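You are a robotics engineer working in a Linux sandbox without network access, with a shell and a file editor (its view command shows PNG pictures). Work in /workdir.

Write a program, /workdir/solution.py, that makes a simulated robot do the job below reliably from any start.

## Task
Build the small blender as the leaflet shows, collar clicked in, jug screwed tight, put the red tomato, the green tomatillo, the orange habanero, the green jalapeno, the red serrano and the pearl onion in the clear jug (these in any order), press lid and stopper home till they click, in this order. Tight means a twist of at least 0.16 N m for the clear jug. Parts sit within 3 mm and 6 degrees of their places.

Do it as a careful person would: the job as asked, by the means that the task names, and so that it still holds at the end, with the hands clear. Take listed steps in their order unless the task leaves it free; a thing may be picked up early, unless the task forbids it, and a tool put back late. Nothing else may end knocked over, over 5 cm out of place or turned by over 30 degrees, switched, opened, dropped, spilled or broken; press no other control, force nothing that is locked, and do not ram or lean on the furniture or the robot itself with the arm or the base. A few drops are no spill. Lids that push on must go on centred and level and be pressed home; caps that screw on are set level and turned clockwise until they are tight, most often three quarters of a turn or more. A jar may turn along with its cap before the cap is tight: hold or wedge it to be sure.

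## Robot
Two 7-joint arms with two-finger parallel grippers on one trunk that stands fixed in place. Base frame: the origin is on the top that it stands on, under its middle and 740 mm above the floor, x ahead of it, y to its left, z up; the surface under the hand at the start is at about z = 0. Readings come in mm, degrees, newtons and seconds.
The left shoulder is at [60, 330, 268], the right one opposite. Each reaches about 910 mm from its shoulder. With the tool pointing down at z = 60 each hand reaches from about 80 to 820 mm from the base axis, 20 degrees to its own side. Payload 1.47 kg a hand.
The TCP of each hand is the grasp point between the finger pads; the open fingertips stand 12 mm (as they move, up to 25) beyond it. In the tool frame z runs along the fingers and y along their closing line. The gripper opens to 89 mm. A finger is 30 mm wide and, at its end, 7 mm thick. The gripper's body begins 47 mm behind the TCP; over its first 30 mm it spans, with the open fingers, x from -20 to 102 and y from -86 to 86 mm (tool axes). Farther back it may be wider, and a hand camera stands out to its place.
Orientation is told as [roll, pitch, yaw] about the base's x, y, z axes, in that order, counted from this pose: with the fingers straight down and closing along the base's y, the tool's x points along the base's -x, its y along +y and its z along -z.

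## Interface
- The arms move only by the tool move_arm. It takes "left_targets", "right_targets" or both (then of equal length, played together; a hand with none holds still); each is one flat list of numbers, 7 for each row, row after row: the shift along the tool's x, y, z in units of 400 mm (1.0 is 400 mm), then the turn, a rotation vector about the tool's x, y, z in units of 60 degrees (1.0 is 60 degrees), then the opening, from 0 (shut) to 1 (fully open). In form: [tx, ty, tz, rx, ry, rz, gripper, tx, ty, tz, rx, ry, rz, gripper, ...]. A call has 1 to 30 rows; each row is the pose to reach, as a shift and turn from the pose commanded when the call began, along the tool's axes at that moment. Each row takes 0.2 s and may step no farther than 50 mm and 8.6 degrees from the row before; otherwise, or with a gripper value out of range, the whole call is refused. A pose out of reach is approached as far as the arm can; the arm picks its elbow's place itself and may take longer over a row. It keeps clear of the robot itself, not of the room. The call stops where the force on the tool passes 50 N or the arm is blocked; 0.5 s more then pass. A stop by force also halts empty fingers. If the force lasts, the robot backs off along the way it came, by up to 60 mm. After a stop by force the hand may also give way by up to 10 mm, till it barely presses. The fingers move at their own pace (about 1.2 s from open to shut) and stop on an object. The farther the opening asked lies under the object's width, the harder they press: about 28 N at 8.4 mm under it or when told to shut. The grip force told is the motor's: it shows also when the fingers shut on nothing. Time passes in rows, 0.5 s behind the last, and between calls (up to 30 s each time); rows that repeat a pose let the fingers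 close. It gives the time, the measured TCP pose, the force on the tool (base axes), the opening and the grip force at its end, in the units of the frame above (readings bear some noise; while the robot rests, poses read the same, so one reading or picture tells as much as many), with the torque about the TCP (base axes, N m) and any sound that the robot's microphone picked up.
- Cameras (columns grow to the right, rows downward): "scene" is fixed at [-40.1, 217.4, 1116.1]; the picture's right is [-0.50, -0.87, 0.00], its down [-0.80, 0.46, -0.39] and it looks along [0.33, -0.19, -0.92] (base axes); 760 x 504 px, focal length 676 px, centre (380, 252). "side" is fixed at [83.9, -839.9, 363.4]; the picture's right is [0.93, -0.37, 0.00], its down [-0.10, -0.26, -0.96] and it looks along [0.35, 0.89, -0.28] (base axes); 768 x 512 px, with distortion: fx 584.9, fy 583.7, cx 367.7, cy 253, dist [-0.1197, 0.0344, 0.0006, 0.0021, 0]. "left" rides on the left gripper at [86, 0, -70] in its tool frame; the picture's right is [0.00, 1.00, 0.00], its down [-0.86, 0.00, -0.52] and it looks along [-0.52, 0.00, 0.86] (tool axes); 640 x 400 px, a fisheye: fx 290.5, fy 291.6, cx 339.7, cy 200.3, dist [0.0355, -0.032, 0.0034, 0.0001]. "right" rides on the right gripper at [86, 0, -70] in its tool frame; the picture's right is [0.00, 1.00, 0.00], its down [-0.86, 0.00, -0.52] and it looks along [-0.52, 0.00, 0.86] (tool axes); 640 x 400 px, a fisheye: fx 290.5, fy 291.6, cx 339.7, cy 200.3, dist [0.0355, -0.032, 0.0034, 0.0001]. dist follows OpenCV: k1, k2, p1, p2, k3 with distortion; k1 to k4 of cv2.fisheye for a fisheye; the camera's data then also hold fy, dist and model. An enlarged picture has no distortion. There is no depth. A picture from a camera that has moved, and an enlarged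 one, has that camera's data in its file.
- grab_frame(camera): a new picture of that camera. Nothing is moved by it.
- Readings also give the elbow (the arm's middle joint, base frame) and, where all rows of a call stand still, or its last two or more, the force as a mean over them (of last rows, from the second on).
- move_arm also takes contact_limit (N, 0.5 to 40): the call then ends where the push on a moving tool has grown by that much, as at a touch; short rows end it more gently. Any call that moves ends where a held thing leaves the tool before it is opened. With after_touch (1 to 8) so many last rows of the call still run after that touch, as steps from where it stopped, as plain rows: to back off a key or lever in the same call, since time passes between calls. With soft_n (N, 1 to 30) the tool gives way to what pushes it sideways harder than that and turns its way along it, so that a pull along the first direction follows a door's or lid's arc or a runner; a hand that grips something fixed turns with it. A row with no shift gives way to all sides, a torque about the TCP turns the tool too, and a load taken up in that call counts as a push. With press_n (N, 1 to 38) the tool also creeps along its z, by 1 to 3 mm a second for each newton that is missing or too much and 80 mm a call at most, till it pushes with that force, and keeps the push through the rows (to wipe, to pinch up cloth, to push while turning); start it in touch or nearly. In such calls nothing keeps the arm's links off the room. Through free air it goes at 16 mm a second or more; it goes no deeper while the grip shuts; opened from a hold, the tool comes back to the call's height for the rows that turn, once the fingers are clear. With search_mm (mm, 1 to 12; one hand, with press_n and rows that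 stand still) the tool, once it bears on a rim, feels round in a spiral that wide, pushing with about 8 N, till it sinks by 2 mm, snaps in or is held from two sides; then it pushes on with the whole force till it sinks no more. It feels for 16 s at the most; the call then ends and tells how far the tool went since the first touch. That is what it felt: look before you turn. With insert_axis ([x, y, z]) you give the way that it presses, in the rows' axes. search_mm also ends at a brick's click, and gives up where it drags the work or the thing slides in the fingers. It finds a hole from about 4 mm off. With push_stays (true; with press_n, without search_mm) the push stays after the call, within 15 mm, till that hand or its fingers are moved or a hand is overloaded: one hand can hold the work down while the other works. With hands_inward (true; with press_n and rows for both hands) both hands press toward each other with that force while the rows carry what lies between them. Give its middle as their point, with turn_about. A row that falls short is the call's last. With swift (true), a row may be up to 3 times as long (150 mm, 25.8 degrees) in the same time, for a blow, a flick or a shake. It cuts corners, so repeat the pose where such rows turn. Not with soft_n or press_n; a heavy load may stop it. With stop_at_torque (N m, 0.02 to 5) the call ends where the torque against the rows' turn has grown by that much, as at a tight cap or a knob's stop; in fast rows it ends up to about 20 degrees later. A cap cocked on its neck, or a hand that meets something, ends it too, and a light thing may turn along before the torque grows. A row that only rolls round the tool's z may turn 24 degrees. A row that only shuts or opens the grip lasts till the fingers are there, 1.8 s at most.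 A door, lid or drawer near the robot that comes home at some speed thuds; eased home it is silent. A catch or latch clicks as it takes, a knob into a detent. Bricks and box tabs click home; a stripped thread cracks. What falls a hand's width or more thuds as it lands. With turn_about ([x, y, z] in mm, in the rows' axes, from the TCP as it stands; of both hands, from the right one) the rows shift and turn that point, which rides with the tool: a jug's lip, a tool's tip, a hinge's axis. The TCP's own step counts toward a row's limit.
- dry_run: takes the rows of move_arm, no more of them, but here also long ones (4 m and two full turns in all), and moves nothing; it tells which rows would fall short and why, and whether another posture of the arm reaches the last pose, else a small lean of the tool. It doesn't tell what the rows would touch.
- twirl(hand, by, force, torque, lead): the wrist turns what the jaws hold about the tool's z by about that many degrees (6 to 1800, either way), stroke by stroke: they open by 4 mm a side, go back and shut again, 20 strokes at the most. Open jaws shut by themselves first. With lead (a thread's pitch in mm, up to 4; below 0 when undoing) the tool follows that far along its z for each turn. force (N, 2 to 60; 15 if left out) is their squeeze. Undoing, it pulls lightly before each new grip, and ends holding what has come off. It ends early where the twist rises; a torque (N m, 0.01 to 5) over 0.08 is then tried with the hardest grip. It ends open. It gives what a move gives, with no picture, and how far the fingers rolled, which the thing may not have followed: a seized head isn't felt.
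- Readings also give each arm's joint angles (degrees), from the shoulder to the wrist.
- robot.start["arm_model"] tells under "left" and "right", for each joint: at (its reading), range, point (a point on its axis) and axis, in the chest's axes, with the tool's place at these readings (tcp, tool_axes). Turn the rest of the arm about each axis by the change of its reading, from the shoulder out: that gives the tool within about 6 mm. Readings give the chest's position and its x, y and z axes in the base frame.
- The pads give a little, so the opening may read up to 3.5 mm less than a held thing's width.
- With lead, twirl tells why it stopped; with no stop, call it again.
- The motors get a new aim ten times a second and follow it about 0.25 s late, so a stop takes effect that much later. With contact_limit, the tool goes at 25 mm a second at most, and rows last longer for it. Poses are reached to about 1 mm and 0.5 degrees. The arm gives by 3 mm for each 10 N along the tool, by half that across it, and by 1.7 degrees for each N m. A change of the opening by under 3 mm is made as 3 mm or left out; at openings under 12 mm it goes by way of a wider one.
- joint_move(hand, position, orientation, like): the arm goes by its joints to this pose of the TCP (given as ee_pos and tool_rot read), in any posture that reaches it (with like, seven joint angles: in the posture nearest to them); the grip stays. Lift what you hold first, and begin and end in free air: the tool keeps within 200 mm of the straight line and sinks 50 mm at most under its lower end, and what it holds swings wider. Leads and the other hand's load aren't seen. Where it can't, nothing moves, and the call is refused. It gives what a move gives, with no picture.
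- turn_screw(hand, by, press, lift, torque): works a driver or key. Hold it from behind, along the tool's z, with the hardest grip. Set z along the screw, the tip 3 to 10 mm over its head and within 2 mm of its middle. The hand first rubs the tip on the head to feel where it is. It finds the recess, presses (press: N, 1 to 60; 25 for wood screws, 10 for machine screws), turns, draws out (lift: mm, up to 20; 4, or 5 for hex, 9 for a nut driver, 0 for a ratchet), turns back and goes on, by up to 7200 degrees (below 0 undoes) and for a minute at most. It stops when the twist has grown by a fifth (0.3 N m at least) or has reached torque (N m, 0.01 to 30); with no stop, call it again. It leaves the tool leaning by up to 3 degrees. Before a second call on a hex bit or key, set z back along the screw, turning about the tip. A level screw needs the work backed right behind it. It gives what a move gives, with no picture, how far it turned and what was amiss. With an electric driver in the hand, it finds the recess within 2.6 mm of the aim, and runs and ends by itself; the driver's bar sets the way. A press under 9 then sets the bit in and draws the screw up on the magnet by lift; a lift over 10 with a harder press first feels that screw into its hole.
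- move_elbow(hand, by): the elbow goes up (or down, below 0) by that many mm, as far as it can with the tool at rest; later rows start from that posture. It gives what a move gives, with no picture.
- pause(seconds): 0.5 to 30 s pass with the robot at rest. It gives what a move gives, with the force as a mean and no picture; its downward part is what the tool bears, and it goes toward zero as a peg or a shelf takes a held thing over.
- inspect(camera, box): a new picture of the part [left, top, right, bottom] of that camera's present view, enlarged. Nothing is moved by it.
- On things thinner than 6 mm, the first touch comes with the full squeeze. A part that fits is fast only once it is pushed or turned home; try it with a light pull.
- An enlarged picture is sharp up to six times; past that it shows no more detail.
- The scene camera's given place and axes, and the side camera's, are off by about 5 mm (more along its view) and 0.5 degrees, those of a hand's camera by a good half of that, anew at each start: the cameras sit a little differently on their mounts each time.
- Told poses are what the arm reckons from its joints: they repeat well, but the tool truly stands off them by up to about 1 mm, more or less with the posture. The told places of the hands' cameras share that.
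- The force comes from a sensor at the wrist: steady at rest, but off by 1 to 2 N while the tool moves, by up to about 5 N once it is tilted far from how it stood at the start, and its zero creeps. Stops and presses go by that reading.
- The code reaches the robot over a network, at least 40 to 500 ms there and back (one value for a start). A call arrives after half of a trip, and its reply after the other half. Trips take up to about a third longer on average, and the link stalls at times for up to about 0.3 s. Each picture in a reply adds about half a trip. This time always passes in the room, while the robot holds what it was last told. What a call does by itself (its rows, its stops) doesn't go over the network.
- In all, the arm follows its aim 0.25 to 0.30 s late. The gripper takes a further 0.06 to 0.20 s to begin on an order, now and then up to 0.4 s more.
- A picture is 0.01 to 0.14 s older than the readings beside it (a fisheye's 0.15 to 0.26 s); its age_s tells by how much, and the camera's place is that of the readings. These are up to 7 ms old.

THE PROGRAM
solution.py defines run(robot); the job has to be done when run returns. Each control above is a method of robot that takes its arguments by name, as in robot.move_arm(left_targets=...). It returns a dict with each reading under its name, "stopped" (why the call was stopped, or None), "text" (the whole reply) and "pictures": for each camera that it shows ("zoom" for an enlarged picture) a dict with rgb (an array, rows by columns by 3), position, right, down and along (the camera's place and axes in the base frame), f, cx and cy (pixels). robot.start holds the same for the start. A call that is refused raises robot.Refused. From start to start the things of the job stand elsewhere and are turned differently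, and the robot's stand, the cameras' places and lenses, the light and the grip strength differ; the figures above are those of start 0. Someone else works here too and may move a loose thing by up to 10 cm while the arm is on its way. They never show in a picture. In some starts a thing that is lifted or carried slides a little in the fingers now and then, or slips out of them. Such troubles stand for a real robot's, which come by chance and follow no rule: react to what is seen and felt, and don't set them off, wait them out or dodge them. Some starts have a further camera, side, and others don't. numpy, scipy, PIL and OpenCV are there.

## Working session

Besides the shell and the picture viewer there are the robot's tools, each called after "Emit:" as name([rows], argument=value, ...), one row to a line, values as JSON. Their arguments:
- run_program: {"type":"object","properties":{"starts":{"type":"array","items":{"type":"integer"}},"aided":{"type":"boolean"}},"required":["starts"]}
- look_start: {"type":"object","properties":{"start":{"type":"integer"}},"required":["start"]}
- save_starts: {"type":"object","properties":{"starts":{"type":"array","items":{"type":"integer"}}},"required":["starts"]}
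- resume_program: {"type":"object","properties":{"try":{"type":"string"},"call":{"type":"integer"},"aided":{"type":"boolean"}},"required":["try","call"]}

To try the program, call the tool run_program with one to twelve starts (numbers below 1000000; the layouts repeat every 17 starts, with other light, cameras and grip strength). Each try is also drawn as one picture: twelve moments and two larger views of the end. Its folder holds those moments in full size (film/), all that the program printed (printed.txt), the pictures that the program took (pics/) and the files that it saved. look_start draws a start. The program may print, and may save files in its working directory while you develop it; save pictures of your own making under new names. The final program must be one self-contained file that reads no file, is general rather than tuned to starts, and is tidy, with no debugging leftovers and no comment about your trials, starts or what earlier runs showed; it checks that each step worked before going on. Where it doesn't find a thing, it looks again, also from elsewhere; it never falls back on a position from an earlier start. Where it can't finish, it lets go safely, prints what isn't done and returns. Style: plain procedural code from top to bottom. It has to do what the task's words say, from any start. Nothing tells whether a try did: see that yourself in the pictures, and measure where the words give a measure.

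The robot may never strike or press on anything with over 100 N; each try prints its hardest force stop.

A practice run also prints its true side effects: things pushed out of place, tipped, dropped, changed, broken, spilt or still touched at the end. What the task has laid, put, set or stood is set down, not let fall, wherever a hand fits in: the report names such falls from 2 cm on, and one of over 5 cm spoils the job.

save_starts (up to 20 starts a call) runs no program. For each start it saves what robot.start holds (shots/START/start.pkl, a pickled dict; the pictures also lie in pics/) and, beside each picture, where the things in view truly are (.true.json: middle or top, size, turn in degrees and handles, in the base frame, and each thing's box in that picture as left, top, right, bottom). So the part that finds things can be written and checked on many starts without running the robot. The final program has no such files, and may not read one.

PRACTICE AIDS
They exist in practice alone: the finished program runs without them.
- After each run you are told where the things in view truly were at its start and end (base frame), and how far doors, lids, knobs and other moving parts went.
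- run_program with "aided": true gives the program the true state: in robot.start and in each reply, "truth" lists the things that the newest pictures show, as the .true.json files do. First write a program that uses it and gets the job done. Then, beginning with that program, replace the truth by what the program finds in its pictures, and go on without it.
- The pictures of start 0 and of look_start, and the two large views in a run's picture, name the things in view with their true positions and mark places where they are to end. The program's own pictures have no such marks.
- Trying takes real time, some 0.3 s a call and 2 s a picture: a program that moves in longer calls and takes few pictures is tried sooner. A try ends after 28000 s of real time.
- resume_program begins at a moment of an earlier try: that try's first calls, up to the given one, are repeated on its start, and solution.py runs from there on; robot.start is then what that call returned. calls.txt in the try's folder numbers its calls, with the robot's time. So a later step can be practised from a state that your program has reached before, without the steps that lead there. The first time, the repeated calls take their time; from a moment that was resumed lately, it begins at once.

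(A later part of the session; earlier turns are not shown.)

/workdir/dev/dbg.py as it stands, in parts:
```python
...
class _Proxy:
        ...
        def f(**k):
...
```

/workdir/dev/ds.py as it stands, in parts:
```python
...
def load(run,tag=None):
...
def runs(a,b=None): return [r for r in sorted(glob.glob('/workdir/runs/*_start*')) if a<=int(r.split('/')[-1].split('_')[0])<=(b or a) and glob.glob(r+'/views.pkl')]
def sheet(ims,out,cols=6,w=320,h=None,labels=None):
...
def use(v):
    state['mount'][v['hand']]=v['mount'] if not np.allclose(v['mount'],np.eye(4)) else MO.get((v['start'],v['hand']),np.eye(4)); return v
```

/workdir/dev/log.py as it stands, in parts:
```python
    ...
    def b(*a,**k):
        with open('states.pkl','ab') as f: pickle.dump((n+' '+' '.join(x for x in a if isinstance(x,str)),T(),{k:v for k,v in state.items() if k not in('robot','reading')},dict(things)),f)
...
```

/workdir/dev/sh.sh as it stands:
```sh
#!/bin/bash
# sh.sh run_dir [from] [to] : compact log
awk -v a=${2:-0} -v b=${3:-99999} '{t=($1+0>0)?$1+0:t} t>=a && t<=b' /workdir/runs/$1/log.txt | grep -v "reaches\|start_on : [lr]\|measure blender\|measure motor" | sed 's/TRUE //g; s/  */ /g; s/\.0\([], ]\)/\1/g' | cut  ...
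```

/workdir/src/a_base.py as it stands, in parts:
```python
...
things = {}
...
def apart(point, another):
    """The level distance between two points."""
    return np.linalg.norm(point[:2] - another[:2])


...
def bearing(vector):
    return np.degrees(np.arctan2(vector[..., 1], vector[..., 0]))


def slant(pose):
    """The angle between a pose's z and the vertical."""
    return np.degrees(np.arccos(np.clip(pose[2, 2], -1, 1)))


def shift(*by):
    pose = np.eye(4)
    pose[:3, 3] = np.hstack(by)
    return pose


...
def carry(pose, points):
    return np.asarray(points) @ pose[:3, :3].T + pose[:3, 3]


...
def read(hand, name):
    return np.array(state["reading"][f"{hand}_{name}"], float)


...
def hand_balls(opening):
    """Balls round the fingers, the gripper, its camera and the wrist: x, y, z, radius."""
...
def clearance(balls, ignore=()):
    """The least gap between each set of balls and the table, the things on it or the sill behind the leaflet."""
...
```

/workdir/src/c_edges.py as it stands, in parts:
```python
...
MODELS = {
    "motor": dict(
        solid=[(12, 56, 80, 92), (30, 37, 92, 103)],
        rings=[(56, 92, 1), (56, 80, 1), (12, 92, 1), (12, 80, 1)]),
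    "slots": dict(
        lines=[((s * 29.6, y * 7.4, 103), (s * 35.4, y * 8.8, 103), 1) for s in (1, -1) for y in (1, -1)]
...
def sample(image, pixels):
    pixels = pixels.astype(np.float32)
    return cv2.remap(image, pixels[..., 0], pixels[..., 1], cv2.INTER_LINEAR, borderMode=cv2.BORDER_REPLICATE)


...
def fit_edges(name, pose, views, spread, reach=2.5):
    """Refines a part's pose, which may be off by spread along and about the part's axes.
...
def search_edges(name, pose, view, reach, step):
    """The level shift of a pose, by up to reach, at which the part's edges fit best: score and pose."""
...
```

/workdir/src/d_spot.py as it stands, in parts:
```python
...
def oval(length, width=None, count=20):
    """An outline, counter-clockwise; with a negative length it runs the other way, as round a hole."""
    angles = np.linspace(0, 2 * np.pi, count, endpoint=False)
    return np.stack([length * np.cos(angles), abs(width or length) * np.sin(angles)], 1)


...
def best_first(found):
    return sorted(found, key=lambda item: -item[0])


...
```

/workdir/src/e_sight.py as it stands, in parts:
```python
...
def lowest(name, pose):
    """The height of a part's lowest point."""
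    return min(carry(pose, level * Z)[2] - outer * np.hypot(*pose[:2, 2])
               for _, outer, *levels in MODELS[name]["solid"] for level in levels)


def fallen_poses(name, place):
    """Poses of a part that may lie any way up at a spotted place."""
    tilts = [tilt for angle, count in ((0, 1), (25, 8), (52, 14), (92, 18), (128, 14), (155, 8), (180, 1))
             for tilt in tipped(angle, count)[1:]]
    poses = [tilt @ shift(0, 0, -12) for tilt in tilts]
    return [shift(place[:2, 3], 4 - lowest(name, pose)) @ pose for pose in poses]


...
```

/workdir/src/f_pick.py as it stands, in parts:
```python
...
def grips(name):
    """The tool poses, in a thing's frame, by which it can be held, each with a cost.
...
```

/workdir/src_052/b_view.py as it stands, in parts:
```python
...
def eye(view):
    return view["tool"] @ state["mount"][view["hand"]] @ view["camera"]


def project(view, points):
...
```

```bash
cd /workdir && for s in 1 2 3 4 5 6; do echo == $s; grep "TUMBLED\|RESULT\|sight_fallen\|turn_up\|set_down\|Trouble\|Error\|BACKOFF\|NO WAY" runs/054_start$s/log.txt | sed 's/TRUE //g; s/  */ /g; s/\.0\([], ]\)/\1/g' | cut -c1-190 | head -40; done
```

```text
== 1
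TUMBLED collar True 85 collar [10, 122, 29] yaw 157 tilt 90 z [-15, 73]
 158 sight_fallen collar: #18 False collar [10, 122, 29] yaw 157 tilt 90 z [-15, 73]
 165 sight_fallen collar: #19 False collar [10, 122, 29] yaw 157 tilt 90 z [-15, 73]
 228 sight_fallen collar: #29 False collar [10, 122, 29] yaw 157 tilt 90 z [-15, 73]
 258 sight_fallen collar: #33 False collar [10, 122, 29] yaw 157 tilt 90 z [-15, 73]
 289 sight_fallen collar: #37 False collar [10, 122, 29] yaw 157 tilt 90 z [-15, 73]
 326 sight_fallen collar: #41 False collar [10, 122, 29] yaw 157 tilt 90 z [-15, 73]
 334 sight_fallen collar: #42 False collar [10, 122, 29] yaw 157 tilt 90 z [-15, 73]
 384 sight_fallen collar: #49 False collar [10, 122, 29] yaw 157 tilt 90 z [-15, 73]
 396 sight_fallen collar: #50 False collar [10, 122, 29] yaw 157 tilt 90 z [-15, 73]
 423 sight_fallen collar: #54 True err [ 447.2 -651.22 -6.92] tilt 94.7/90 yaw 83 collar [10, 122, 29] yaw 157 tilt 90 z [-15, 73]
 455 turn_up collar: collar [10, 122, 29] yaw 157 tilt 90 z [-15, 73]
 458 sight_fallen collar: #55 False err [ 447.2 -651.22 -6.92] tilt 94.7/90 yaw 83 collar [10, 122, 29] yaw 157 tilt 90 z [-15, 73]
 465 sight_fallen collar: #56 False err [ 447.2 -651.22 -6.92] tilt 94.7/90 yaw 83 collar [10, 122, 29] yaw 157 tilt 90 z [-15, 73]
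 475 sight_fallen collar: #57 False err [ 447.2 -651.22 -6.92] tilt 94.7/90 yaw 83 collar [10, 122, 29] yaw 157 tilt 90 z [-15, 73]
 506 sight_fallen collar: #61 True err [ 448.44 -650.1 -5.35] tilt 95.9/90 yaw 83 collar [10, 122, 29] yaw 157 tilt 90 z [-15, 73]
 538 turn_up collar: collar [10, 122, 29] yaw 157 tilt 90 z [-15, 73]
 541 sight_fallen collar: #62 False err [ 448.44 -650.1 -5.35] tilt 95.9/90 yaw 83 collar [10, 122, 29] yaw 157 tilt 90 z [-15, 73]
 548 sight_fallen collar: #63 False err [ 448.44 -650.1 -5.35] tilt 95.9/90 yaw 83 collar [10, 122, 29] yaw 157 tilt 90 z [-15, 73]
 558 sight_fallen collar: #64 False err [ 448.44 -650.1 -5.35] tilt 95.9/90 yaw 83 collar [10, 122, 29] yaw 157 tilt 90 z [-15, 73]
 590 sight_fallen collar: #68 True err [ 448.37 -649.62 -6.4 ] tilt 95.7/90 yaw 83 collar [10, 122, 29] yaw 157 tilt 90 z [-15, 73]
 623 turn_up collar: collar [10, 122, 29] yaw 157 tilt 90 z [-15, 73]
 627 sight_fallen collar: #69 False err [ 448.37 -649.62 -6.4 ] tilt 95.7/90 yaw 83 collar [10, 122, 29] yaw 157 tilt 90 z [-15, 73]
 632 sight_fallen collar: #70 False err [ 448.37 -649.62 -6.4 ] tilt 95.7/90 yaw 83 collar [10, 122, 29] yaw 157 tilt 90 z [-15, 73]
 643 sight_fallen collar: #71 False err [ 448.37 -649.62 -6.4 ] tilt 95.7/90 yaw 83 collar [10, 122, 29] yaw 157 tilt 90 z [-15, 73]
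 674 sight_fallen collar: #75 False err [ 448.37 -649.62 -6.4 ] tilt 95.7/90 yaw 83 collar [10, 122, 29] yaw 157 tilt 90 z [-15, 73]
 702 sight_fallen collar: #79 False err [ 448.37 -649.62 -6.4 ] tilt 95.7/90 yaw 83 collar [10, 122, 29] yaw 157 tilt 90 z [-15, 73]
 729 sight_fallen collar: #83 False err [ 448.37 -649.62 -6.4 ] tilt 95.7/90 yaw 83 collar [10, 122, 29] yaw 157 tilt 90 z [-15, 73]
 796 sight_fallen collar: #93 False err [ 448.37 -649.62 -6.4 ] tilt 95.7/90 yaw 83 collar [10, 122, 29] yaw 157 tilt 90 z [-15, 73]
 827 sight_fallen collar: #97 False err [ 448.37 -649.62 -6.4 ] tilt 95.7/90 yaw 83 collar [10, 122, 29] yaw 157 tilt 90 z [-15, 73]
 838 start_on : NO WAY of 104
 838 start_on : NO WAY of 104
 838 start_on : NO WAY of 104
 838 sight_fallen collar: #98 False err [ 448.37 -649.62 -6.4 ] tilt 95.7/90 yaw 83 collar [10, 122, 29] yaw 157 tilt 90 z [-15, 73]
 853 sight_fallen collar: #99 False err [ 448.37 -649.62 -6.4 ] tilt 95.7/90 yaw 83 collar [10, 122, 29] yaw 157 tilt 90 z [-15, 73]
 890 sight_fallen collar: #103 False err [ 448.37 -649.62 -6.4 ] tilt 95.7/90 yaw 83 collar [10, 122, 29] yaw 157 tilt 90 z [-15, 73]
 936 sight_fallen collar: #110 False err [ 448.37 -649.62 -6.4 ] tilt 95.7/90 yaw 83 collar [10, 122, 29] yaw 157 tilt 90 z [-15, 73]
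 942 sight_fallen collar: #111 False err [ 448.37 -649.62 -6.4 ] tilt 95.7/90 yaw 83 collar [10, 122, 29] yaw 157 tilt 90 z [-15, 73]
 954 sight_fallen collar: #112 False err [ 448.37 -649.62 -6.4 ] tilt 95.7/90 yaw 83 collar [10, 122, 29] yaw 157 tilt 90 z [-15, 73]
 981 sight_fallen collar: #116 False err [ 448.37 -649.62 -6.4 ] tilt 95.7/90 yaw 83 collar [10, 122, 29] yaw 157 tilt 90 z [-15, 73]
== 2
TUMBLED collar True 95 collar [460, 80, 31] yaw -98 tilt 107 z [-18, 79]
 165 sight_fallen collar: #21 False collar [460, 80, 31] yaw -98 tilt 107 z [-18, 79]
 191 sight_fallen collar: #25 False collar [460, 80, 31] yaw -98 tilt 107 z [-18, 79]
 258 sight_fallen collar: #35 False collar [460, 80, 31] yaw -98 tilt 107 z [-18, 79]
 294 sight_fallen collar: #39 False collar [460, 80, 31] yaw -98 tilt 107 z [-18, 79]
 305 sight_fallen collar: #40 False collar [460, 80, 31] yaw -98 tilt 107 z [-18, 79]
 342 sight_fallen collar: #44 False collar [460, 80, 31] yaw -98 tilt 107 z [-18, 79]
 374 sight_fallen collar: #48 False collar [460, 80, 31] yaw -98 tilt 107 z [-18, 79]
 422 sight_fallen collar: #55 False collar [460, 80, 31] yaw -98 tilt 107 z [-18, 79]
 453 sight_fallen collar: #59 False collar [460, 80, 31] yaw -98 tilt 107 z [-18, 79]
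 453 start_on : NO WAY of 104
 493 sight_fallen collar: #63 False collar [460, 80, 31] yaw -98 tilt 107 z [-18, 79]
 537 sight_fallen collar: #67 False collar [460, 80, 31] yaw -98 tilt 107 z [-18, 79]
RESULT collar FAIL collar [460, 80, 31] yaw -98 tilt 107 z [-18, 79] Traceback (most recent call last):
 raise Trouble(f"the {name} wasn't found")
<run_path>.Trouble: the collar wasn't found
TUMBLED rotor True 75 rotor [348, 82, 27] yaw 127 tilt 30 z [-6, 59]
 615 sight_fallen rotor: #74 True err [1.78 3.17 1.22] tilt 29.8/30 rotor [348, 82, 27] yaw 127 tilt 30 z [-6, 59]
RESULT rotor held rotor [348, 82, 152] yaw 127 tilt 29 z [120, 184] err [1.27 2.65 0.71] tilt 30.2/29
TUMBLED stopper True 95 stopper [371, -401, 20] yaw 80 tilt 0 z [8, 32]
 736 sight_fallen stopper: #83 True err [0.79 0.08 0.46] tilt 2.3/0 stopper [371, -401, 20] yaw 80 tilt 0 z [8, 32]
RESULT stopper held stopper [371, -402, 145] yaw 80 tilt 0 z [133, 157] err [0.56 0.54 0.12] tilt 2.1/0
== 3
TUMBLED collar True 95 collar [475, -80, 18] yaw 77 tilt 180 z [8, 28]
 219 sight_fallen collar: #23 True err [-0.44 -0.07 -3.92] tilt 179.9/180 yaw -1 collar [475, -80, 18] yaw 77 tilt 180 z [8, 28]
 248 DRIFT collar move_arm turn_up collar z=144 by [-11.5 -2.8 -6.2] w=62.3 f=27.0
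 set_down pitch 68 w 62.3 collar [474, -84, 127] yaw 80 tilt 180 z [117, 137]
 277 set_down collar right: collar [479, -43, 37] yaw 178 tilt 90 z [-9, 83]
 277 turn_up collar: collar [479, -43, 37] yaw 178 tilt 90 z [-9, 83]
 305 sight_fallen collar: #27 True err [-0.41 -1.59 -1.82] tilt 90.2/90 yaw -0 collar [479, -43, 37] yaw 178 tilt 90 z [-9, 83]
 set_down pitch 65.21106091628832 w 61.6 collar [480, -43, 146] yaw 177 tilt 90 z [100, 192]
 366 set_down collar left: collar [481, -32, 18] yaw 142 tilt 0 z [8, 28]
 366 turn_up collar: collar [481, -32, 18] yaw 142 tilt 0 z [8, 28]
 400 sight_fallen collar: #31 True err [-0.51 0.23 0.08] tilt 0.1/0 yaw 0 collar [481, -32, 18] yaw 142 tilt 0 z [8, 28]
RESULT collar held collar [481, -33, 143] yaw 142 tilt 0 z [133, 153] err [-1.09 0.97 -0.17] tilt 0.1/0 yaw -1
TUMBLED rotor True 75 rotor [306, -13, 27] yaw 87 tilt 30 z [-3, 56]
 545 sight_fallen rotor: #40 True err [ 2.71 -0.67 0.51] tilt 30.2/30 rotor [306, -13, 27] yaw 87 tilt 30 z [-3, 56]
RESULT rotor held rotor [306, -13, 151] yaw 86 tilt 29 z [121, 181] err [ 2.66 -1.25 0.69] tilt 30.1/29
TUMBLED stopper True 75 stopper [203, -554, 20] yaw -27 tilt 0 z [8, 32]
 681 sight_fallen stopper: #49 True err [0.59 0.01 0.82] tilt 2.4/0 stopper [203, -554, 20] yaw -27 tilt 0 z [8, 32]
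RESULT stopper held stopper [203, -554, 145] yaw -27 tilt 0 z [133, 157] err [ 0.51 1.17 -0.13] tilt 2.1/0
== 4
TUMBLED collar True 95 collar [325, 208, 37] yaw 85 tilt 90 z [-8, 82]
 173 sight_fallen collar: #21 True err [ 1.97 -0.24 -1.64] tilt 90.2/90 yaw 0 collar [325, 208, 37] yaw 85 tilt 90 z [-8, 82]
 173 start_on : NO WAY of 14
RESULT collar FAIL collar [325, 208, 37] yaw 85 tilt 90 z [-8, 82] Traceback (most recent call last):
 turn_up(name)
 File "solution.py", line 1413, in turn_up
 raise Trouble(f"the {name} has fallen over where no hand can turn it")
<run_path>.Trouble: the collar has fallen over where no hand can turn it
TUMBLED rotor True 95 rotor [419, 357, 27] yaw 114 tilt 0 z [8, 45]
 248 sight_fallen rotor: #28 True err [ 0.17 -0.23 -0.53] tilt 0.3/0 rotor [419, 357, 27] yaw 114 tilt 0 z [8, 45]
 248 start_on : NO WAY of 0
 277 sight_fallen rotor: #32 True err [ 0.16 -0.28 -0.5 ] tilt 0.3/0 rotor [419, 357, 27] yaw 114 tilt 0 z [8, 45]
 277 start_on : NO WAY of 0
 308 sight_fallen rotor: #36 True err [ 0.23 -0.34 -0.76] tilt 0.1/0 rotor [419, 357, 27] yaw 114 tilt 0 z [8, 45]
 308 start_on : NO WAY of 0
 339 sight_fallen rotor: #40 True err [ 0.09 -0.2 -0.76] tilt 0.3/0 rotor [419, 357, 27] yaw 114 tilt 0 z [8, 45]
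 339 start_on : NO WAY of 0
 371 sight_fallen rotor: #44 True err [ 0.33 -0.21 -0.16] tilt 0.3/0 rotor [419, 357, 27] yaw 114 tilt 0 z [8, 45]
 371 start_on : NO WAY of 0
 401 sight_fallen rotor: #48 True err [ 0.2 -0.22 -0.58] tilt 0.3/0 rotor [419, 357, 27] yaw 114 tilt 0 z [8, 45]
 401 start_on : NO WAY of 0
 430 sight_fallen rotor: #52 True err [ 0.23 -0.2 -0.1 ] tilt 0.3/0 rotor [419, 357, 27] yaw 114 tilt 0 z [8, 45]
 430 start_on : NO WAY of 0
 460 sight_fallen rotor: #56 True err [ 0.15 -0.3 -0.65] tilt 0.5/0 rotor [419, 357, 27] yaw 114 tilt 0 z [8, 45]
 460 start_on : NO WAY of 0
RESULT rotor FAIL rotor [419, 357, 27] yaw 114 tilt 0 z [8, 45] Traceback (most recent call last):
 raise Trouble(f"the {name} couldn't be picked up")
<run_path>.Trouble: the rotor couldn't be picked up
TUMBLED stopper True 85 stopper [249, -272, 26] yaw -152 tilt 61 z [-3, 54]
 534 sight_fallen stopper: #63 True err [-0.31 0.07 -0.5 ] tilt 58.2/61 stopper [249, -272, 26] yaw -152 tilt 61 z [-3, 54]
 565 DRIFT stopper move_arm turn_up stopper z=157 by [-14.4 -0. -12.7] w=37.6 f=27.7
 set_down pitch 53.18221360276639 w 37.6 stopper [250, -271, 136] yaw -153 tilt 61 z [107, 164]
 592 set_down stopper left: stopper [249, -324, 20] yaw 105 tilt 0 z [8, 32]
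 592 turn_up stopper: stopper [249, -324, 20] yaw 105 tilt 0 z [8, 32]
 616 sight_fallen stopper: #67 True err [ 0.29 -0.32 0.31] tilt 2.2/0 stopper [249, -324, 20] yaw 105 tilt 0 z [8, 32]
BACKOFF 642.9 stopper [ 247.9 -324.4 46.2] 0 20.6 stopper [263, -378, 20] yaw 105 tilt 0 z [8, 32]
 672 sight_fallen stopper: #72 True err [-0.42 -0.28 0.17] tilt 0.9/0 stopper [263, -378, 20] yaw 105 tilt 0 z [8, 32]
RESULT stopper held stopper [262, -378, 145] yaw 105 tilt 0 z [133, 157] err [ 0.44 -0.31 0.29] tilt 0.3/0
== 5
TUMBLED collar True 95 collar [545, 158, 10] yaw 159 tilt 0 z [0, 20]
 152 sight_fallen collar: #18 False collar [545, 158, 10] yaw 159 tilt 0 z [0, 20]
 157 sight_fallen collar: #19 False collar [545, 158, 10] yaw 159 tilt 0 z [0, 20]
 222 sight_fallen collar: #29 True err [ 0.36 0.27 -0.93] tilt 0.2/0 yaw 0 collar [545, 158, 10] yaw 159 tilt 0 z [0, 20]
RESULT collar held collar [544, 159, 134] yaw 159 tilt 0 z [124, 144] err [ 0.18 -0.44 -0.21] tilt 0.3/0 yaw 1
TUMBLED rotor True 95 rotor [222, -18, 27] yaw -80 tilt 29 z [-2, 55]
 363 sight_fallen rotor: #38 True err [ 0.03 2.44 -0.39] tilt 29.7/30 rotor [223, -34, 27] yaw -78 tilt 30 z [-3, 56]
RESULT rotor held rotor [223, -34, 152] yaw -78 tilt 30 z [122, 182] err [0.1 3.3 0.17] tilt 29.8/30
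TUMBLED stopper True 75 stopper [557, -606, 26] yaw -68 tilt 61 z [-4, 55]
 489 sight_fallen stopper: #47 False stopper [557, -606, 26] yaw -68 tilt 61 z [-4, 55]
 519 sight_fallen stopper: #51 False stopper [557, -606, 26] yaw -68 tilt 61 z [-4, 55]
 566 sight_fallen stopper: #58 False stopper [557, -606, 26] yaw -68 tilt 61 z [-4, 55]
 582 sight_fallen stopper: #59 False stopper [557, -606, 26] yaw -68 tilt 61 z [-4, 55]
 594 sight_fallen stopper: #60 False stopper [557, -606, 26] yaw -68 tilt 61 z [-4, 55]
 607 sight_fallen stopper: #61 False stopper [557, -606, 26] yaw -68 tilt 61 z [-4, 55]
 614 sight_fallen stopper: #62 False stopper [557, -606, 26] yaw -68 tilt 61 z [-4, 55]
 688 sight_fallen stopper: #72 False stopper [557, -606, 26] yaw -68 tilt 61 z [-4, 55]
 702 sight_fallen stopper: #73 False stopper [557, -606, 26] yaw -68 tilt 61 z [-4, 55]
 714 sight_fallen stopper: #74 False stopper [557, -606, 26] yaw -68 tilt 61 z [-4, 55]
 730 sight_fallen stopper: #75 False stopper [557, -606, 26] yaw -68 tilt 61 z [-4, 55]
 744 sight_fallen stopper: #76 False stopper [557, -606, 26] yaw -68 tilt 61 z [-4, 55]
RESULT stopper FAIL stopper [557, -606, 26] yaw -68 tilt 61 z [-4, 55] Traceback (most recent call last):
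 raise Trouble(f"the {name} wasn't found")
<run_path>.Trouble: the stopper wasn't found
== 6
TUMBLED collar True 85 collar [464, 20, 37] yaw -36 tilt 90 z [-9, 83]
 164 sight_fallen collar: #21 True err [ 0.57 1.59 -2.43] tilt 90.0/90 yaw 0 collar [464, 20, 37] yaw -36 tilt 90 z [-9, 83]
 190 DRIFT collar move_arm turn_up collar z=163 by [-12.1 2. -9.3] w=61.2 f=27.6
 set_down pitch 68 w 61.2 collar [465, 19, 147] yaw -35 tilt 90 z [101, 193]
 214 set_down collar left: collar [458, 53, 18] yaw -5 tilt 0 z [8, 28]
 214 turn_up collar: collar [458, 53, 18] yaw -5 tilt 0 z [8, 28]
 242 sight_fallen collar: #25 True err [0.72 0.14 0.24] tilt 0.2/0 yaw -0 collar [458, 53, 18] yaw -5 tilt 0 z [8, 28]
RESULT collar held collar [459, 53, 143] yaw -5 tilt 0 z [133, 153] err [-0.26 0.31 -0.17] tilt 0.1/0 yaw -1
TUMBLED rotor True 85 rotor [279, 83, 27] yaw -23 tilt 0 z [8, 45]
 370 sight_fallen rotor: #34 True err [-0.1 -0.4 -0.57] tilt 0.3/0 rotor [279, 83, 27] yaw -23 tilt 0 z [8, 45]
RESULT rotor held rotor [280, 83, 152] yaw -23 tilt 0 z [133, 171] err [-0.14 -0.68 -0.43] tilt 0.8/0
TUMBLED stopper True 95 stopper [271, -637, 20] yaw -13 tilt 0 z [8, 32]
 482 sight_fallen stopper: #43 True err [0.11 0.06 0.59] tilt 3.4/0 stopper [271, -637, 20] yaw -13 tilt 0 z [8, 32]
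RESULT stopper held stopper [270, -637, 145] yaw -13 tilt 0 z [133, 157] err [ 0.37 0.45 -0.17] tilt 0.7/0
```

```bash
cd /workdir && W=175 dev/sh.sh 054_start2 130 200; echo; W=175 dev/sh.sh 054_start5 455 525; cat dev/ds.py
```

```text
 [move_arm t=134.9 stop=None reach=False heard=thud]
TUMBLED collar True 95 collar [460, 80, 31] yaw -98 tilt 107 z [-18, 79]
 147 measure collar: #18 sup 0.40 err [ 10.51 -12.16 0.84] tilt 93.7/107 yaw -3
 147 measure collar: #18 sup 0.50 err [ 12.83 -18.19 -0.01] tilt 90.4/107 yaw 14
 147 measure collar: #18 sup 0.35 err [ -71.5 -151.72 -1.43] tilt 126.5/107 yaw -48
 165 sight_fallen collar: #21 False collar [460, 80, 31] yaw -98 tilt 107 z [-18, 79]
 165 sight collar left: #21 False 
 173 measure collar: #22 sup 0.55 err [11.1 1.21 0.03] tilt 92.5/107 yaw 1
 173 measure collar: #22 sup 0.52 err [ 13.3 -17.59 0.01] tilt 92.9/107 yaw -3
 173 measure collar: #22 sup 0.29 err [-108.51 -112.8 0.48] tilt 91.9/107 yaw -81
 191 sight_fallen collar: #25 False collar [460, 80, 31] yaw -98 tilt 107 z [-18, 79]
 191 sight collar left: #25 False 

 471 measure stopper: #44 sup 0.53 err [-0.8 -2.08 -9.8 ] tilt 0.3/61
 471 measure stopper: #44 sup 0.41 err [-23.35 129.84 -3.17] tilt 91.7/61
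 471 measure stopper: #44 sup 0.27 err [-115.39 60.68 -8.09] tilt 0.1/61
 471 measure stopper: #44 sup 0.09 err [-116.85 -40.28 -9.88] tilt 0.0/61
 471 measure stopper: #44 sup 0.24 err [-31.73 41.16 -10.69] tilt 0.0/61
 471 swing right: refused room 9/9/20 arm 513/513/550 from [-29, -1, 4, 109, -10, 49, 22] to [-22, 11, -4, 127, -32, 24, 61] other [-38, -30, -1, 117, 0, 93, 0]
 489 sight_fallen stopper: #47 False stopper [557, -606, 26] yaw -68 tilt 61 z [-4, 55]
 489 sight stopper right: #47 False 
 494 swing right: refused room 29/13/17 arm 532/532/571 from [-39, 2, 0, 104, 23, 61, -63] to [-34, 13, -1, 87, -8, 67, 32] other [-38, -30, -1, 117, 0, 93, 0]
 499 measure stopper: #48 sup 0.52 err [-1.08 -1.56 -9.63] tilt 0.2/61
 499 measure stopper: #48 sup 0.46 err [-120.62 60.66 -9.19] tilt 0.4/61
 499 measure stopper: #48 sup 0.16 err [-124.3 -42.84 -9.81] tilt 0.1/61
 499 measure stopper: #48 sup 0.22 err [-115.83 -97.88 -10.99] tilt 0.0/61
 499 measure stopper: #48 sup 0.43 err [ 1.47 -111.77 -3.47] tilt 90.5/61
 499 measure stopper: #48 sup 0.41 err [-25.65 29.87 -5.9 ] tilt 24.9/61
 499 swing right: refused room 17/5/20 arm 572/550/550 from [-36, 13, 2, 88, -9, 67, 33] to [-22, 11, -4, 127, -32, 24, 61] other [-38, -30, -1, 117, 0, 93, 0]
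 519 sight_fallen stopper: #51 False stopper [557, -606, 26] yaw -68 tilt 61 z [-4, 55]
 519 sight stopper right: #51 False 
import sys,glob,pickle,cv2,numpy as np,re
sys.path.insert(0,'/workdir/dev')
_src=''.join(open(f).read() for f in sorted(glob.glob('/workdir/src/*.py')))
exec(compile(_src,'src','exec'))
from gt import *
np.set_printoptions(precision=2,suppress=True,linewidth=200)
class _R0: start=pickle.load(open('/workdir/shots/1/start.pkl','rb'))
begin(_R0)
def load(run,tag=None):
    out=[]
    with open(f'{run}/views.pkl','rb') as f:
        while True:
            try: v=pickle.load(f)
            except EOFError: break
            if tag and not re.match(tag,v['tag']): continue
            v['rgb']=cv2.imdecode(v['rgb'],1); v['run']=run; v['start']=int(run.split('start')[-1]); out.append(v)
    return out
def runs(a,b=None): return [r for r in sorted(glob.glob('/workdir/runs/*_start*')) if a<=int(r.split('/')[-1].split('_')[0])<=(b or a) and glob.glob(r+'/views.pkl')]
def sheet(ims,out,cols=6,w=320,h=None,labels=None):
    h=h or w; T=[]
    for k,i in enumerate(ims):
        if i.ndim==2: i=np.dstack([i]*3)
        i=np.ascontiguousarray(np.clip(i,0,255).astype(np.uint8)); s=min(w/i.shape[1],h/i.shape[0]); i=cv2.resize(i,None,fx=s,fy=s,interpolation=cv2.INTER_AREA)
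        c=np.zeros((h,w,3),np.uint8); c[:i.shape[0],:i.shape[1]]=i[:h,:w]
        if labels: cv2.putText(c,str(labels[k]),(3,13),0,0.45,(0,0,0),3); cv2.putText(c,str(labels[k]),(3,13),0,0.45,(255,255,0),1)
        T.append(c)
    while len(T)%cols: T.append(np.zeros_like(T[0]))
    cv2.imwrite('/workdir/my/'+out,np.vstack([np.hstack(T[i:i+cols]) for i in range(0,len(T),cols)])[...,::-1])
def draw(v,name,pose,gamma=0.65,img=None):
    im=np.ascontiguousarray((255*(v['rgb']/255.)**gamma).astype(np.uint8)) if img is None else img
    P,T,W=visible_edges(name,pose,v)
    for p,w in zip(project(v,carry(pose,P)),W):
        if w>0 and np.all(abs(p)<3000): cv2.circle(im,(int(p[0]*8),int(p[1]*8)),10,(255,0,255),-1,cv2.LINE_AA,3)
    return im
def reset():
    for h in HANDS: state['mount'][h]=np.eye(4)
def mvals(h,v):
    seat=shift(v['camera'][:3,3]); M=np.linalg.inv(seat)@state['mount'][h]@seat
    return np.r_[M[:3,3],rotation_of(M)]
RUN={int(r.split('start')[-1]):r for r in runs(32,34)}
import os
MO=pickle.load(open('/workdir/my/mounts.pkl','rb')) if os.path.exists('/workdir/my/mounts.pkl') else {}
def use(v):
    state['mount'][v['hand']]=v['mount'] if not np.allclose(v['mount'],np.eye(4)) else MO.get((v['start'],v['hand']),np.eye(4)); return v
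```

```bash
cd /workdir && cat > dev/t68.py <<'EOF'
exec(open('/workdir/dev/ds.py').read())
ims=[];L=[]
for s,nos in (2,range(18,22)),(5,range(44,48)),(1,range(51,55)):
    for v in load(f'/workdir/runs/054_start{s}'):
        if v['no'] in nos: ims.append(255*(v['rgb']/255.)**0.65); L.append(f"{s} #{v['no']}")
sheet(ims,'a.png',4,380,labels=L)
EOF
OMP_NUM_THREADS=1 python3 dev/t68.py
```

```text
(no output)
```

View /workdir/my/a.png

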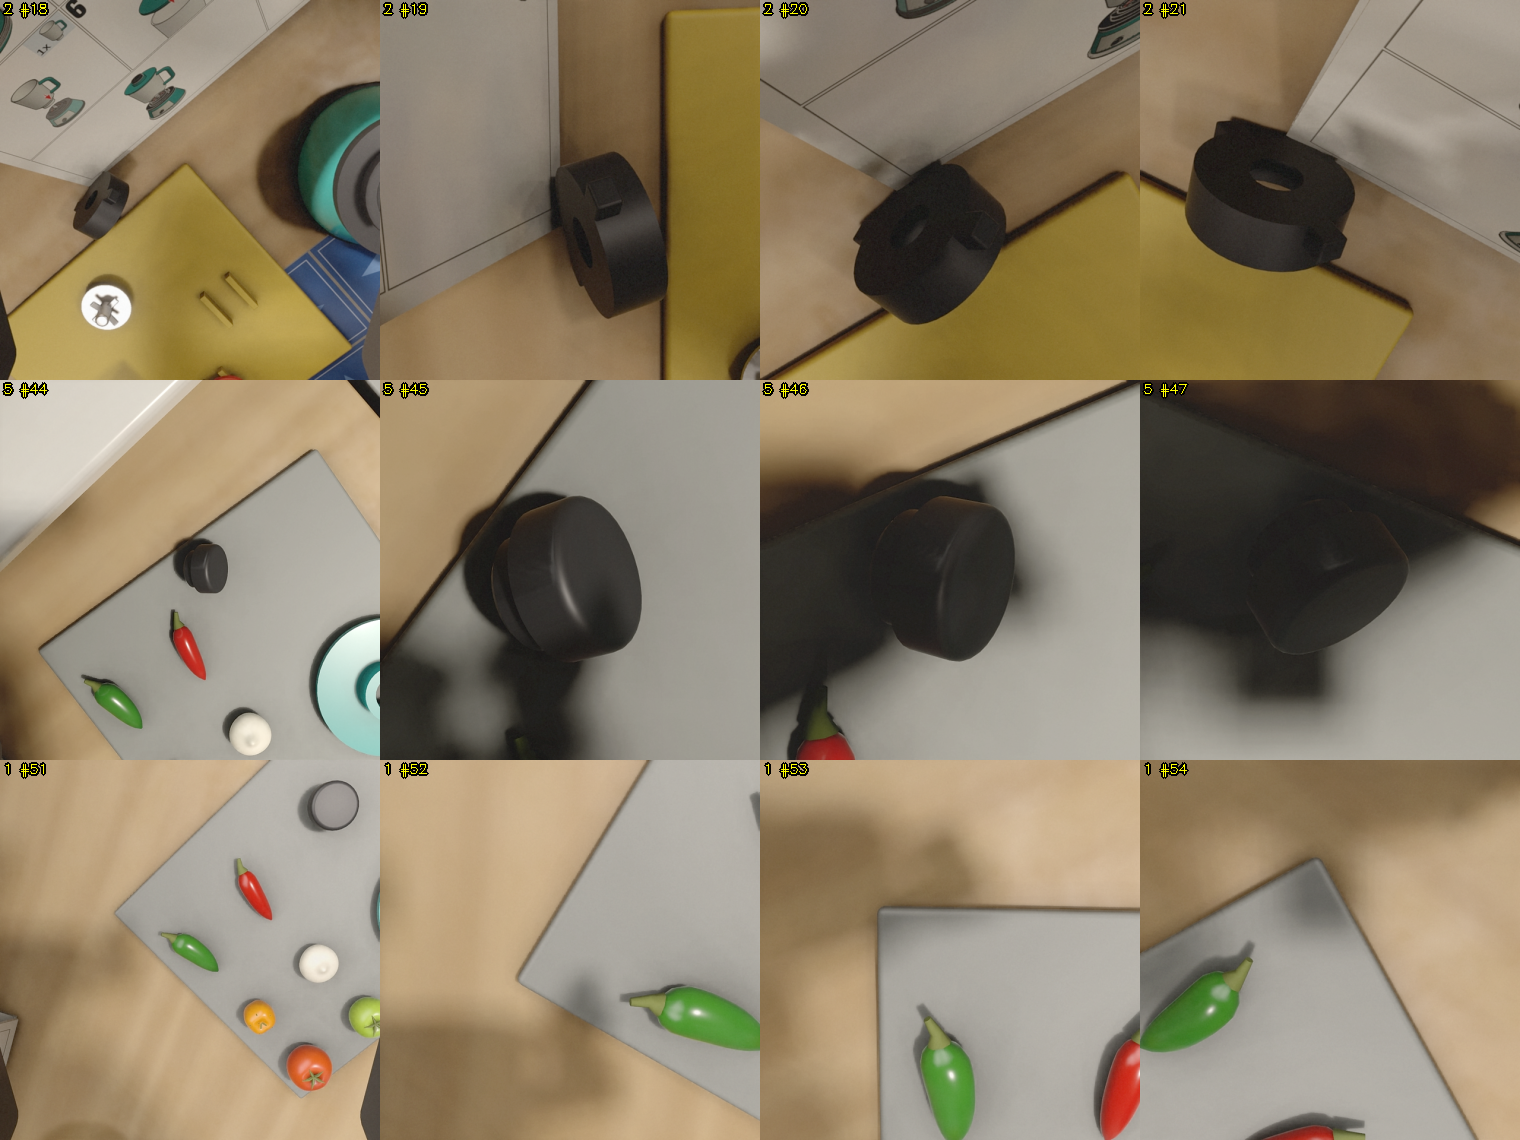

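```bash
cd /workdir && cat > dev/t69.py <<'EOF'
exec(open('/workdir/dev/ds.py').read())
V={v['no']:v for v in load('/workdir/runs/054_start4')}
v=V[29]; things.update(v['things'])
for n,p in things.items(): print(n,p[:3,3], v['raw'].get(n,{}).get('centre'))
name='rotor'
for grip,c in grips(name):
    if c==0:
        pose=things[name]@grip; b=hand_balls(30); b=np.c_[carry(pose,b[:,:3]),b[:,3]]
        print(round(bearing(pose[:3,0])),{n:round(float(clearance(b,set(things)-{n})),0) for n in things if n!=name and clearance(b,set(things)-{n})<10})
EOF
OMP_NUM_THREADS=1 python3 dev/t69.py; cat dev/t65.py
```

```text
leaflet [528. 108.   0.] [628.0, 102.0, 133.0]
motor [324.77  80.44   0.  ] [324.0, 84.0, 52.0]
gasket [288.  328.8  16. ] [288.0, 330.0, 18.0]
jug [406.46 517.57  47.49] [431.0, 444.0, 44.0]
lid [ 346.   -237.33    8.  ] [347.0, -236.0, 22.0]
stopper [ 246. -324.    8.] [248.0, -324.0, 20.0]
tomato [ 480. -368.   26.] [476.0, -370.0, 26.0]
tomatillo [ 440. -308.   24.] [437.0, -309.0, 23.0]
onion [ 383.33 -350.     24.  ] [379.0, -349.0, 24.0]
habanero [ 423.33 -406.67   23.  ] [418.0, -408.0, 23.0]
jalapeno [ 351. -456.   18.] [351.0, -452.0, 16.0]
serrano [ 312. -396.   16.] [311.0, -393.0, 14.0]
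collar [315.02 208.79  37.41] [325.0, 208.0, 37.0]
rotor [419.11 356.79   7.97] [419.0, 357.0, 27.0]
0 {'jug': -25.0}
15 {'jug': -25.0}
30 {'jug': -21.0}
45 {'jug': -17.0}
60 {'jug': -14.0}
75 {'jug': -10.0}
90 {'jug': -5.0}
105 {'jug': -7.0}
120 {'jug': -11.0}
135 {'jug': -15.0}
150 {'jug': -18.0}
165 {'jug': -23.0}
-180 {'jug': -25.0}
-165 {'jug': -25.0}
-150 {'jug': -21.0}
-135 {'jug': -17.0}
-120 {'jug': -14.0}
-105 {'jug': -10.0}
-90 {'jug': -5.0}
-75 {'jug': -7.0}
-60 {'jug': -11.0}
-45 {'jug': -15.0}
-30 {'jug': -18.0}
-15 {'jug': -23.0}
exec(open('/workdir/dev/ds.py').read())
import time,collections
D=pickle.load(open('/workdir/my/fallen.pkl','rb'))
bad={(12,'collar'),(3,'collar'),(5,'stopper'),(4,'stopper')}
G=collections.defaultdict(list)
for v in D:
    n=v['name']
    if not v['tag'].startswith('near') or (v['start'],n) in bad or v.get('model')=='fisheye' or v['start']==7: continue
    G[n,v['start']].append(v)
for (n,s),views in sorted(G.items()):
    for v in views: use(v)
    c=np.array(v['t']['centre']); t0=time.time()
    starts=[]
    for v in views:
        starts+=sorted((search_edges(n,p,v,14,2) for p in fallen_poses(n,shift(c+[6,-5,0]))),key=lambda s:-s[0])[:4]
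    fits=sorted((fit_edges(n,p,views,[4,4,4,10,10,0.01],4) for _,p in starts),key=lambda f:-f[1])
    pose,sup=fits[0]
    alt=[f for f in fits if f[0][:3,2]@pose[:3,2]<0.9][:1]
    e=carry(pose,Z*{'collar':10,'rotor':18.5,'stopper':12}[n])-c
    ok=abs(slant(pose)-v['t']['tilt'])<10
    print(s,n,v['t']['tilt'],'->',round(slant(pose)),round(sup,2),e.round(1),'' if ok else 'WRONG',[(round(slant(p)),round(float(q),2)) for p,q in alt],round(lowest(n,pose),1),round(time.time()-t0,1))
```

```bash
cd /workdir && cat > dev/t70.py <<'EOF'
exec(open('/workdir/dev/ds.py').read())
import time
def groups(a,b=None):
    for r in runs(a,b):
        V=load(r); G=[]
        for v in V+[dict(tag='')]:
            if v['tag'].startswith('sight_fallen'): G.append(v)
            elif G: yield G; G=[]
def dark(n,pose,v):
    pts=np.vstack([np.insert(oval(0.8*o+0.2*i,count=12),2,(a+b)/2,axis=1) for i,o,a,b in MODELS[n]['solid']])
    return np.median(sample(v['rgb'].max(-1),project(v,carry(pose,pts))[None]))/np.percentile(v['rgb'].max(-1),75)
if __name__=='__main__':
  for views in groups(*map(int,sys.argv[1:])):
    v=views[-1]; n=v['tag'].split()[1]
    for v in views: use(v)
    t=v['raw'][n]; c=np.array(t['centre'],float)
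    E=eye(views[0]); 
    # point looked at
    O=np.array([eye(u)[:3,3] for u in views]); D=np.array([eye(u)[:3,2] for u in views]); A=np.eye(3)-D[:,None]*D[...,None]
    point=O[0]+D[0]*220
    starts=[]
    for u in views: starts+=best_first([search_edges(n,p,u,14,2) for p in fallen_poses(n,shift(point))])[:5]
    fits=sorted((fit_edges(n,p,views,[4,4,4,10,10,0.01],4) for _,p in starts),key=lambda f:-f[1])
    pose,sup=fits[0]; alt=[f for f in fits if f[0][:3,2]@pose[:3,2]<0.9][:1]
    e=carry(pose,Z*{'collar':10,'rotor':18.5,'stopper':12}[n])-c
    each=[round(float(fit_edges(n,pose,[u],[.01]*6,2.5)[1]),2) for u in views]
    print(v['start'],v['no'],n,'THERE' if apart(point,c)<30 else 'no   ',t['tilt'],'->',round(slant(pose)),round(sup,2),each,e.round(1) if apart(point,c)<30 else '',[(round(slant(p)),round(float(q),2)) for p,q in alt],'low',round(lowest(n,pose),1),'dark',[round(float(dark(n,pose,u)),2) for u in views],flush=True)
EOF
OMP_NUM_THREADS=1 python3 dev/t70.py 54
```

```text
1 29 collar no    90 -> 99 0.32 [0.02, 0.29, 0.53]  [(90, 0.15)] low 6.9 dark [0.91, 0.59, 0.79]
1 33 collar no    90 -> 58 0.33 [0.05, 0.73, 0.18]  [(95, 0.29)] low -0.2 dark [0.96, 0.19, 0.89]
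1 37 collar no    90 -> 90 0.28 [0.62, 0.12, 0.16]  [(90, 0.24)] low -0.3 dark [0.96, 0.22, 0.72]
1 41 collar no    90 -> 94 0.41 [0.79, 0.01, 0.2]  [(94, 0.32)] low -6.5 dark [1.22, 1.35, 1.3]
1 54 collar no    90 -> 95 0.51 [0.76, 0.14, 0.69]  [(85, 0.33)] low 5.4 dark [0.82, 0.9, 0.95]
1 61 collar no    90 -> 96 0.54 [0.74, 0.15, 0.71]  [(84, 0.34)] low -5.2 dark [0.81, 0.88, 0.91]
1 68 collar no    90 -> 96 0.53 [0.76, 0.17, 0.69]  [(84, 0.32)] low -5.0 dark [0.8, 0.87, 0.9]
1 75 collar no    90 -> 96 0.55 [0.76, 0.15, 0.7]  [(84, 0.35)] low -5.1 dark [0.8, 0.89, 0.9]
1 79 collar no    90 -> 92 0.47 [0.74, 0.23, 0.25]  [(99, 0.46)] low -2.2 dark [0.84, 0.58, 0.59]
1 83 collar no    90 -> 95 0.41 [0.64, 0.22, 0.21]  [(95, 0.4)] low -3.3 dark [0.79, 0.58, 0.61]
1 93 collar no    90 -> 101 0.28 [0.06, 0.42, 0.25]  [(90, 0.16)] low -1.3 dark [0.92, 0.55, 0.75]
1 97 collar no    90 -> 94 0.32 [0.02, 0.21, 0.73]  [(90, 0.31)] low -0.9 dark [0.93, 0.29, 1.0]
1 103 collar no    90 -> 95 0.29 [0.24, 0.46, 0.19]  [(96, 0.27)] low 3.6 dark [0.47, 0.85, 0.67]
1 116 collar no    90 -> 93 0.4 [0.6, 0.27, 0.18]  [(95, 0.38)] low -2.6 dark [0.81, 0.57, 0.59]
1 124 rotor THERE 0 -> 0 0.9 [0.86, 0.89, 0.89] [ 0.4  0.  -1.2] [(177, 0.57)] low 8.3 dark [0.54, 0.43, 0.73]
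1 134 stopper THERE 0 -> 4 0.74 [0.75, 0.69, 0.71] [0.3 0.8 1.3] [(41, 0.44)] low 8.5 dark [0.62, 0.48, 0.11]
2 21 collar THERE 107 -> 117 0.35 [0.39, 0.33, 0.32] [3.1 0.7 0.9] [(126, 0.25)] low 1.5 dark [0.19, 0.1, 0.12]
2 25 collar THERE 107 -> 157 0.28 [0.24, 0.21, 0.36] [ 1.3  1.4 -3.7] [(130, 0.26)] low 6.9 dark [0.37, 0.16, 0.16]
2 35 collar THERE 107 -> 94 0.33 [0.41, 0.27, 0.29] [13.8  2.7  2.1] [(155, 0.28)] low 3.4 dark [0.51, 0.29, 0.13]
2 39 collar no    107 -> 89 0.29 [0.6, 0.12, 0.16]  [(91, 0.22)] low 4.7 dark [0.33, 0.81, 0.58]
2 44 collar no    107 -> 90 0.26 [0.05, 0.58, 0.07]  [(91, 0.2)] low 2.7 dark [0.99, 0.18, 0.94]
2 48 collar no    107 -> 91 0.23 [0.13, 0.17, 0.29]  [(90, 0.22)] low 4.9 dark [0.85, 0.69, 0.52]
2 59 collar THERE 107 -> 94 0.28 [0.23, 0.31, 0.29] [-4.3 -0.6 -0.7] [(90, 0.25)] low 0.6 dark [0.15, 0.09, 0.1]
2 63 collar no    107 -> 88 0.41 [0.23, 0.24, 0.7]  [(96, 0.27)] low 3.3 dark [0.91, 0.63, 0.81]
2 67 collar no    107 -> 90 0.36 [0.77, 0.13, 0.07]  [(90, 0.33)] low 0.5 dark [0.68, 0.53, 0.63]
2 74 rotor THERE 30 -> 30 0.87 [0.85, 0.87, 0.85] [0.3 0.3 0.4] [(152, 0.53)] low 8.7 dark [1.18, 0.92, 0.65]
2 83 stopper THERE 0 -> 2 0.88 [0.92, 0.87, 0.78] [0.8 0.1 0.5] [(27, 0.48)] low 8.0 dark [0.4, 0.22, 0.33]
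3 23 collar THERE 180 -> 180 0.82 [0.82, 0.74, 0.86] [-0.4 -0.1  0.1] [] low 8.0 dark [0.43, 0.34, 0.32]
3 27 collar THERE 90 -> 90 0.76 [0.82, 0.67, 0.72] [-0.3  0.4  0.2] [(90, 0.5)] low 8.1 dark [0.19, 0.2, 0.27]
3 31 collar THERE 0 -> 0 0.93 [0.9, 0.93, 0.93] [-0.5  0.2  0.1] [(171, 0.54)] low 8.0 dark [0.28, 0.27, 0.24]
3 40 rotor THERE 30 -> 30 0.76 [0.78, 0.75, 0.72] [-0.5 -0.1 -0.4] [(153, 0.5)] low 8.0 dark [0.52, 0.52, 0.5]
3 49 stopper THERE 0 -> 2 0.81 [0.63, 0.86, 0.84] [0.6 0.1 0.8] [(34, 0.38)] low 8.4 dark [0.52, 0.41, 0.41]
4 21 collar THERE 90 -> 90 0.76 [0.78, 0.8, 0.67] [-0.  -0.1  0.4] [(90, 0.56)] low 8.3 dark [0.17, 0.16, 0.2]
4 28 rotor THERE 0 -> 0 0.87 [0.89, 0.89, 0.79] [ 0.2 -0.2 -0.5] [(177, 0.56)] low 8.9 dark [0.81, 0.7, 0.83]
4 32 rotor THERE 0 -> 0 0.88 [0.89, 0.91, 0.8] [ 0.2 -0.3 -0.5] [(177, 0.53)] low 9.0 dark [0.82, 0.69, 0.83]
4 36 rotor THERE 0 -> 0 0.81 [0.72, 0.86, 0.8] [ 0.2 -0.3 -0.8] [(178, 0.48)] low 8.7 dark [0.8, 0.7, 0.83]
4 40 rotor THERE 0 -> 0 0.87 [0.9, 0.88, 0.79] [ 0.1 -0.2 -0.8] [(178, 0.53)] low 8.7 dark [0.82, 0.71, 0.82]
4 44 rotor THERE 0 -> 0 0.87 [0.91, 0.87, 0.81] [ 0.4 -0.2 -0.2] [(176, 0.5)] low 9.3 dark [0.83, 0.72, 0.83]
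4 48 rotor THERE 0 -> 0 0.89 [0.9, 0.91, 0.81] [ 0.2 -0.2 -0.6] [(178, 0.54)] low 8.9 dark [0.83, 0.69, 0.83]
4 52 rotor THERE 0 -> 0 0.88 [0.91, 0.88, 0.79] [ 0.3 -0.2 -0.1] [(177, 0.55)] low 9.4 dark [0.84, 0.71, 0.83]
4 56 rotor THERE 0 -> 0 0.85 [0.88, 0.88, 0.76] [ 0.2 -0.3 -0.7] [(176, 0.52)] low 8.8 dark [0.8, 0.72, 0.82]
4 63 stopper THERE 61 -> 58 0.66 [0.77, 0.74, 0.53] [-0.3  0.1 -0.5] [(30, 0.5)] low 8.0 dark [0.34, 0.28, 0.24]
4 67 stopper THERE 0 -> 1 0.85 [0.83, 0.84, 0.81] [ 0.3 -0.3  0.3] [(35, 0.53)] low 8.0 dark [0.28, 0.37, 0.23]
4 72 stopper THERE 0 -> 1 0.84 [0.83, 0.84, 0.78] [-0.4 -0.3  0.2] [(37, 0.53)] low 8.0 dark [0.24, 0.48, 0.25]
5 29 collar THERE 0 -> 0 0.68 [0.58, 0.6, 0.85] [ 0.4  0.3 -0.9] [(178, 0.5)] low -1.0 dark [0.09, 0.09, 0.23]
5 38 rotor THERE 30 -> 30 0.85 [0.82, 0.86, 0.83] [ 0.1 -0.8 -1.2] [(148, 0.5)] low 7.1 dark [0.5, 0.51, 0.53]
5 47 stopper THERE 61 -> 22 0.42 [0.45, 0.45, 0.31] [-2.9 -3.2 -1.2] [(5, 0.28)] low 9.1 dark [0.21, 0.13, 0.16]
5 51 stopper THERE 61 -> 21 0.4 [0.45, 0.47, 0.32] [-2.7 -3.4 -0.7] [(35, 0.3)] low 9.6 dark [0.22, 0.13, 0.14]
5 72 stopper THERE 61 -> 2 0.42 [0.43, 0.48, 0.33] [-1.3 -1.5 -7. ] [(29, 0.31)] low 6.5 dark [0.16, 0.11, 0.13]
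6 21 collar THERE 90 -> 90 0.76 [0.71, 0.69, 0.8] [-0.6 -0.  -0.4] [(90, 0.56)] low 7.6 dark [0.35, 0.23, 0.24]
6 25 collar THERE 0 -> 0 0.86 [0.65, 0.94, 0.95] [0.7 0.1 0.2] [(169, 0.43)] low 8.1 dark [0.31, 0.23, 0.26]
6 34 rotor THERE 0 -> 0 0.75 [0.82, 0.85, 0.51] [-0.1 -0.4 -0.6] [(177, 0.46)] low 8.9 dark [0.46, 0.44, 0.55]
6 43 stopper THERE 0 -> 4 0.77 [0.68, 0.7, 0.83] [-0.   0.   0.7] [] low 7.8 dark [0.51, 0.33, 0.27]
```

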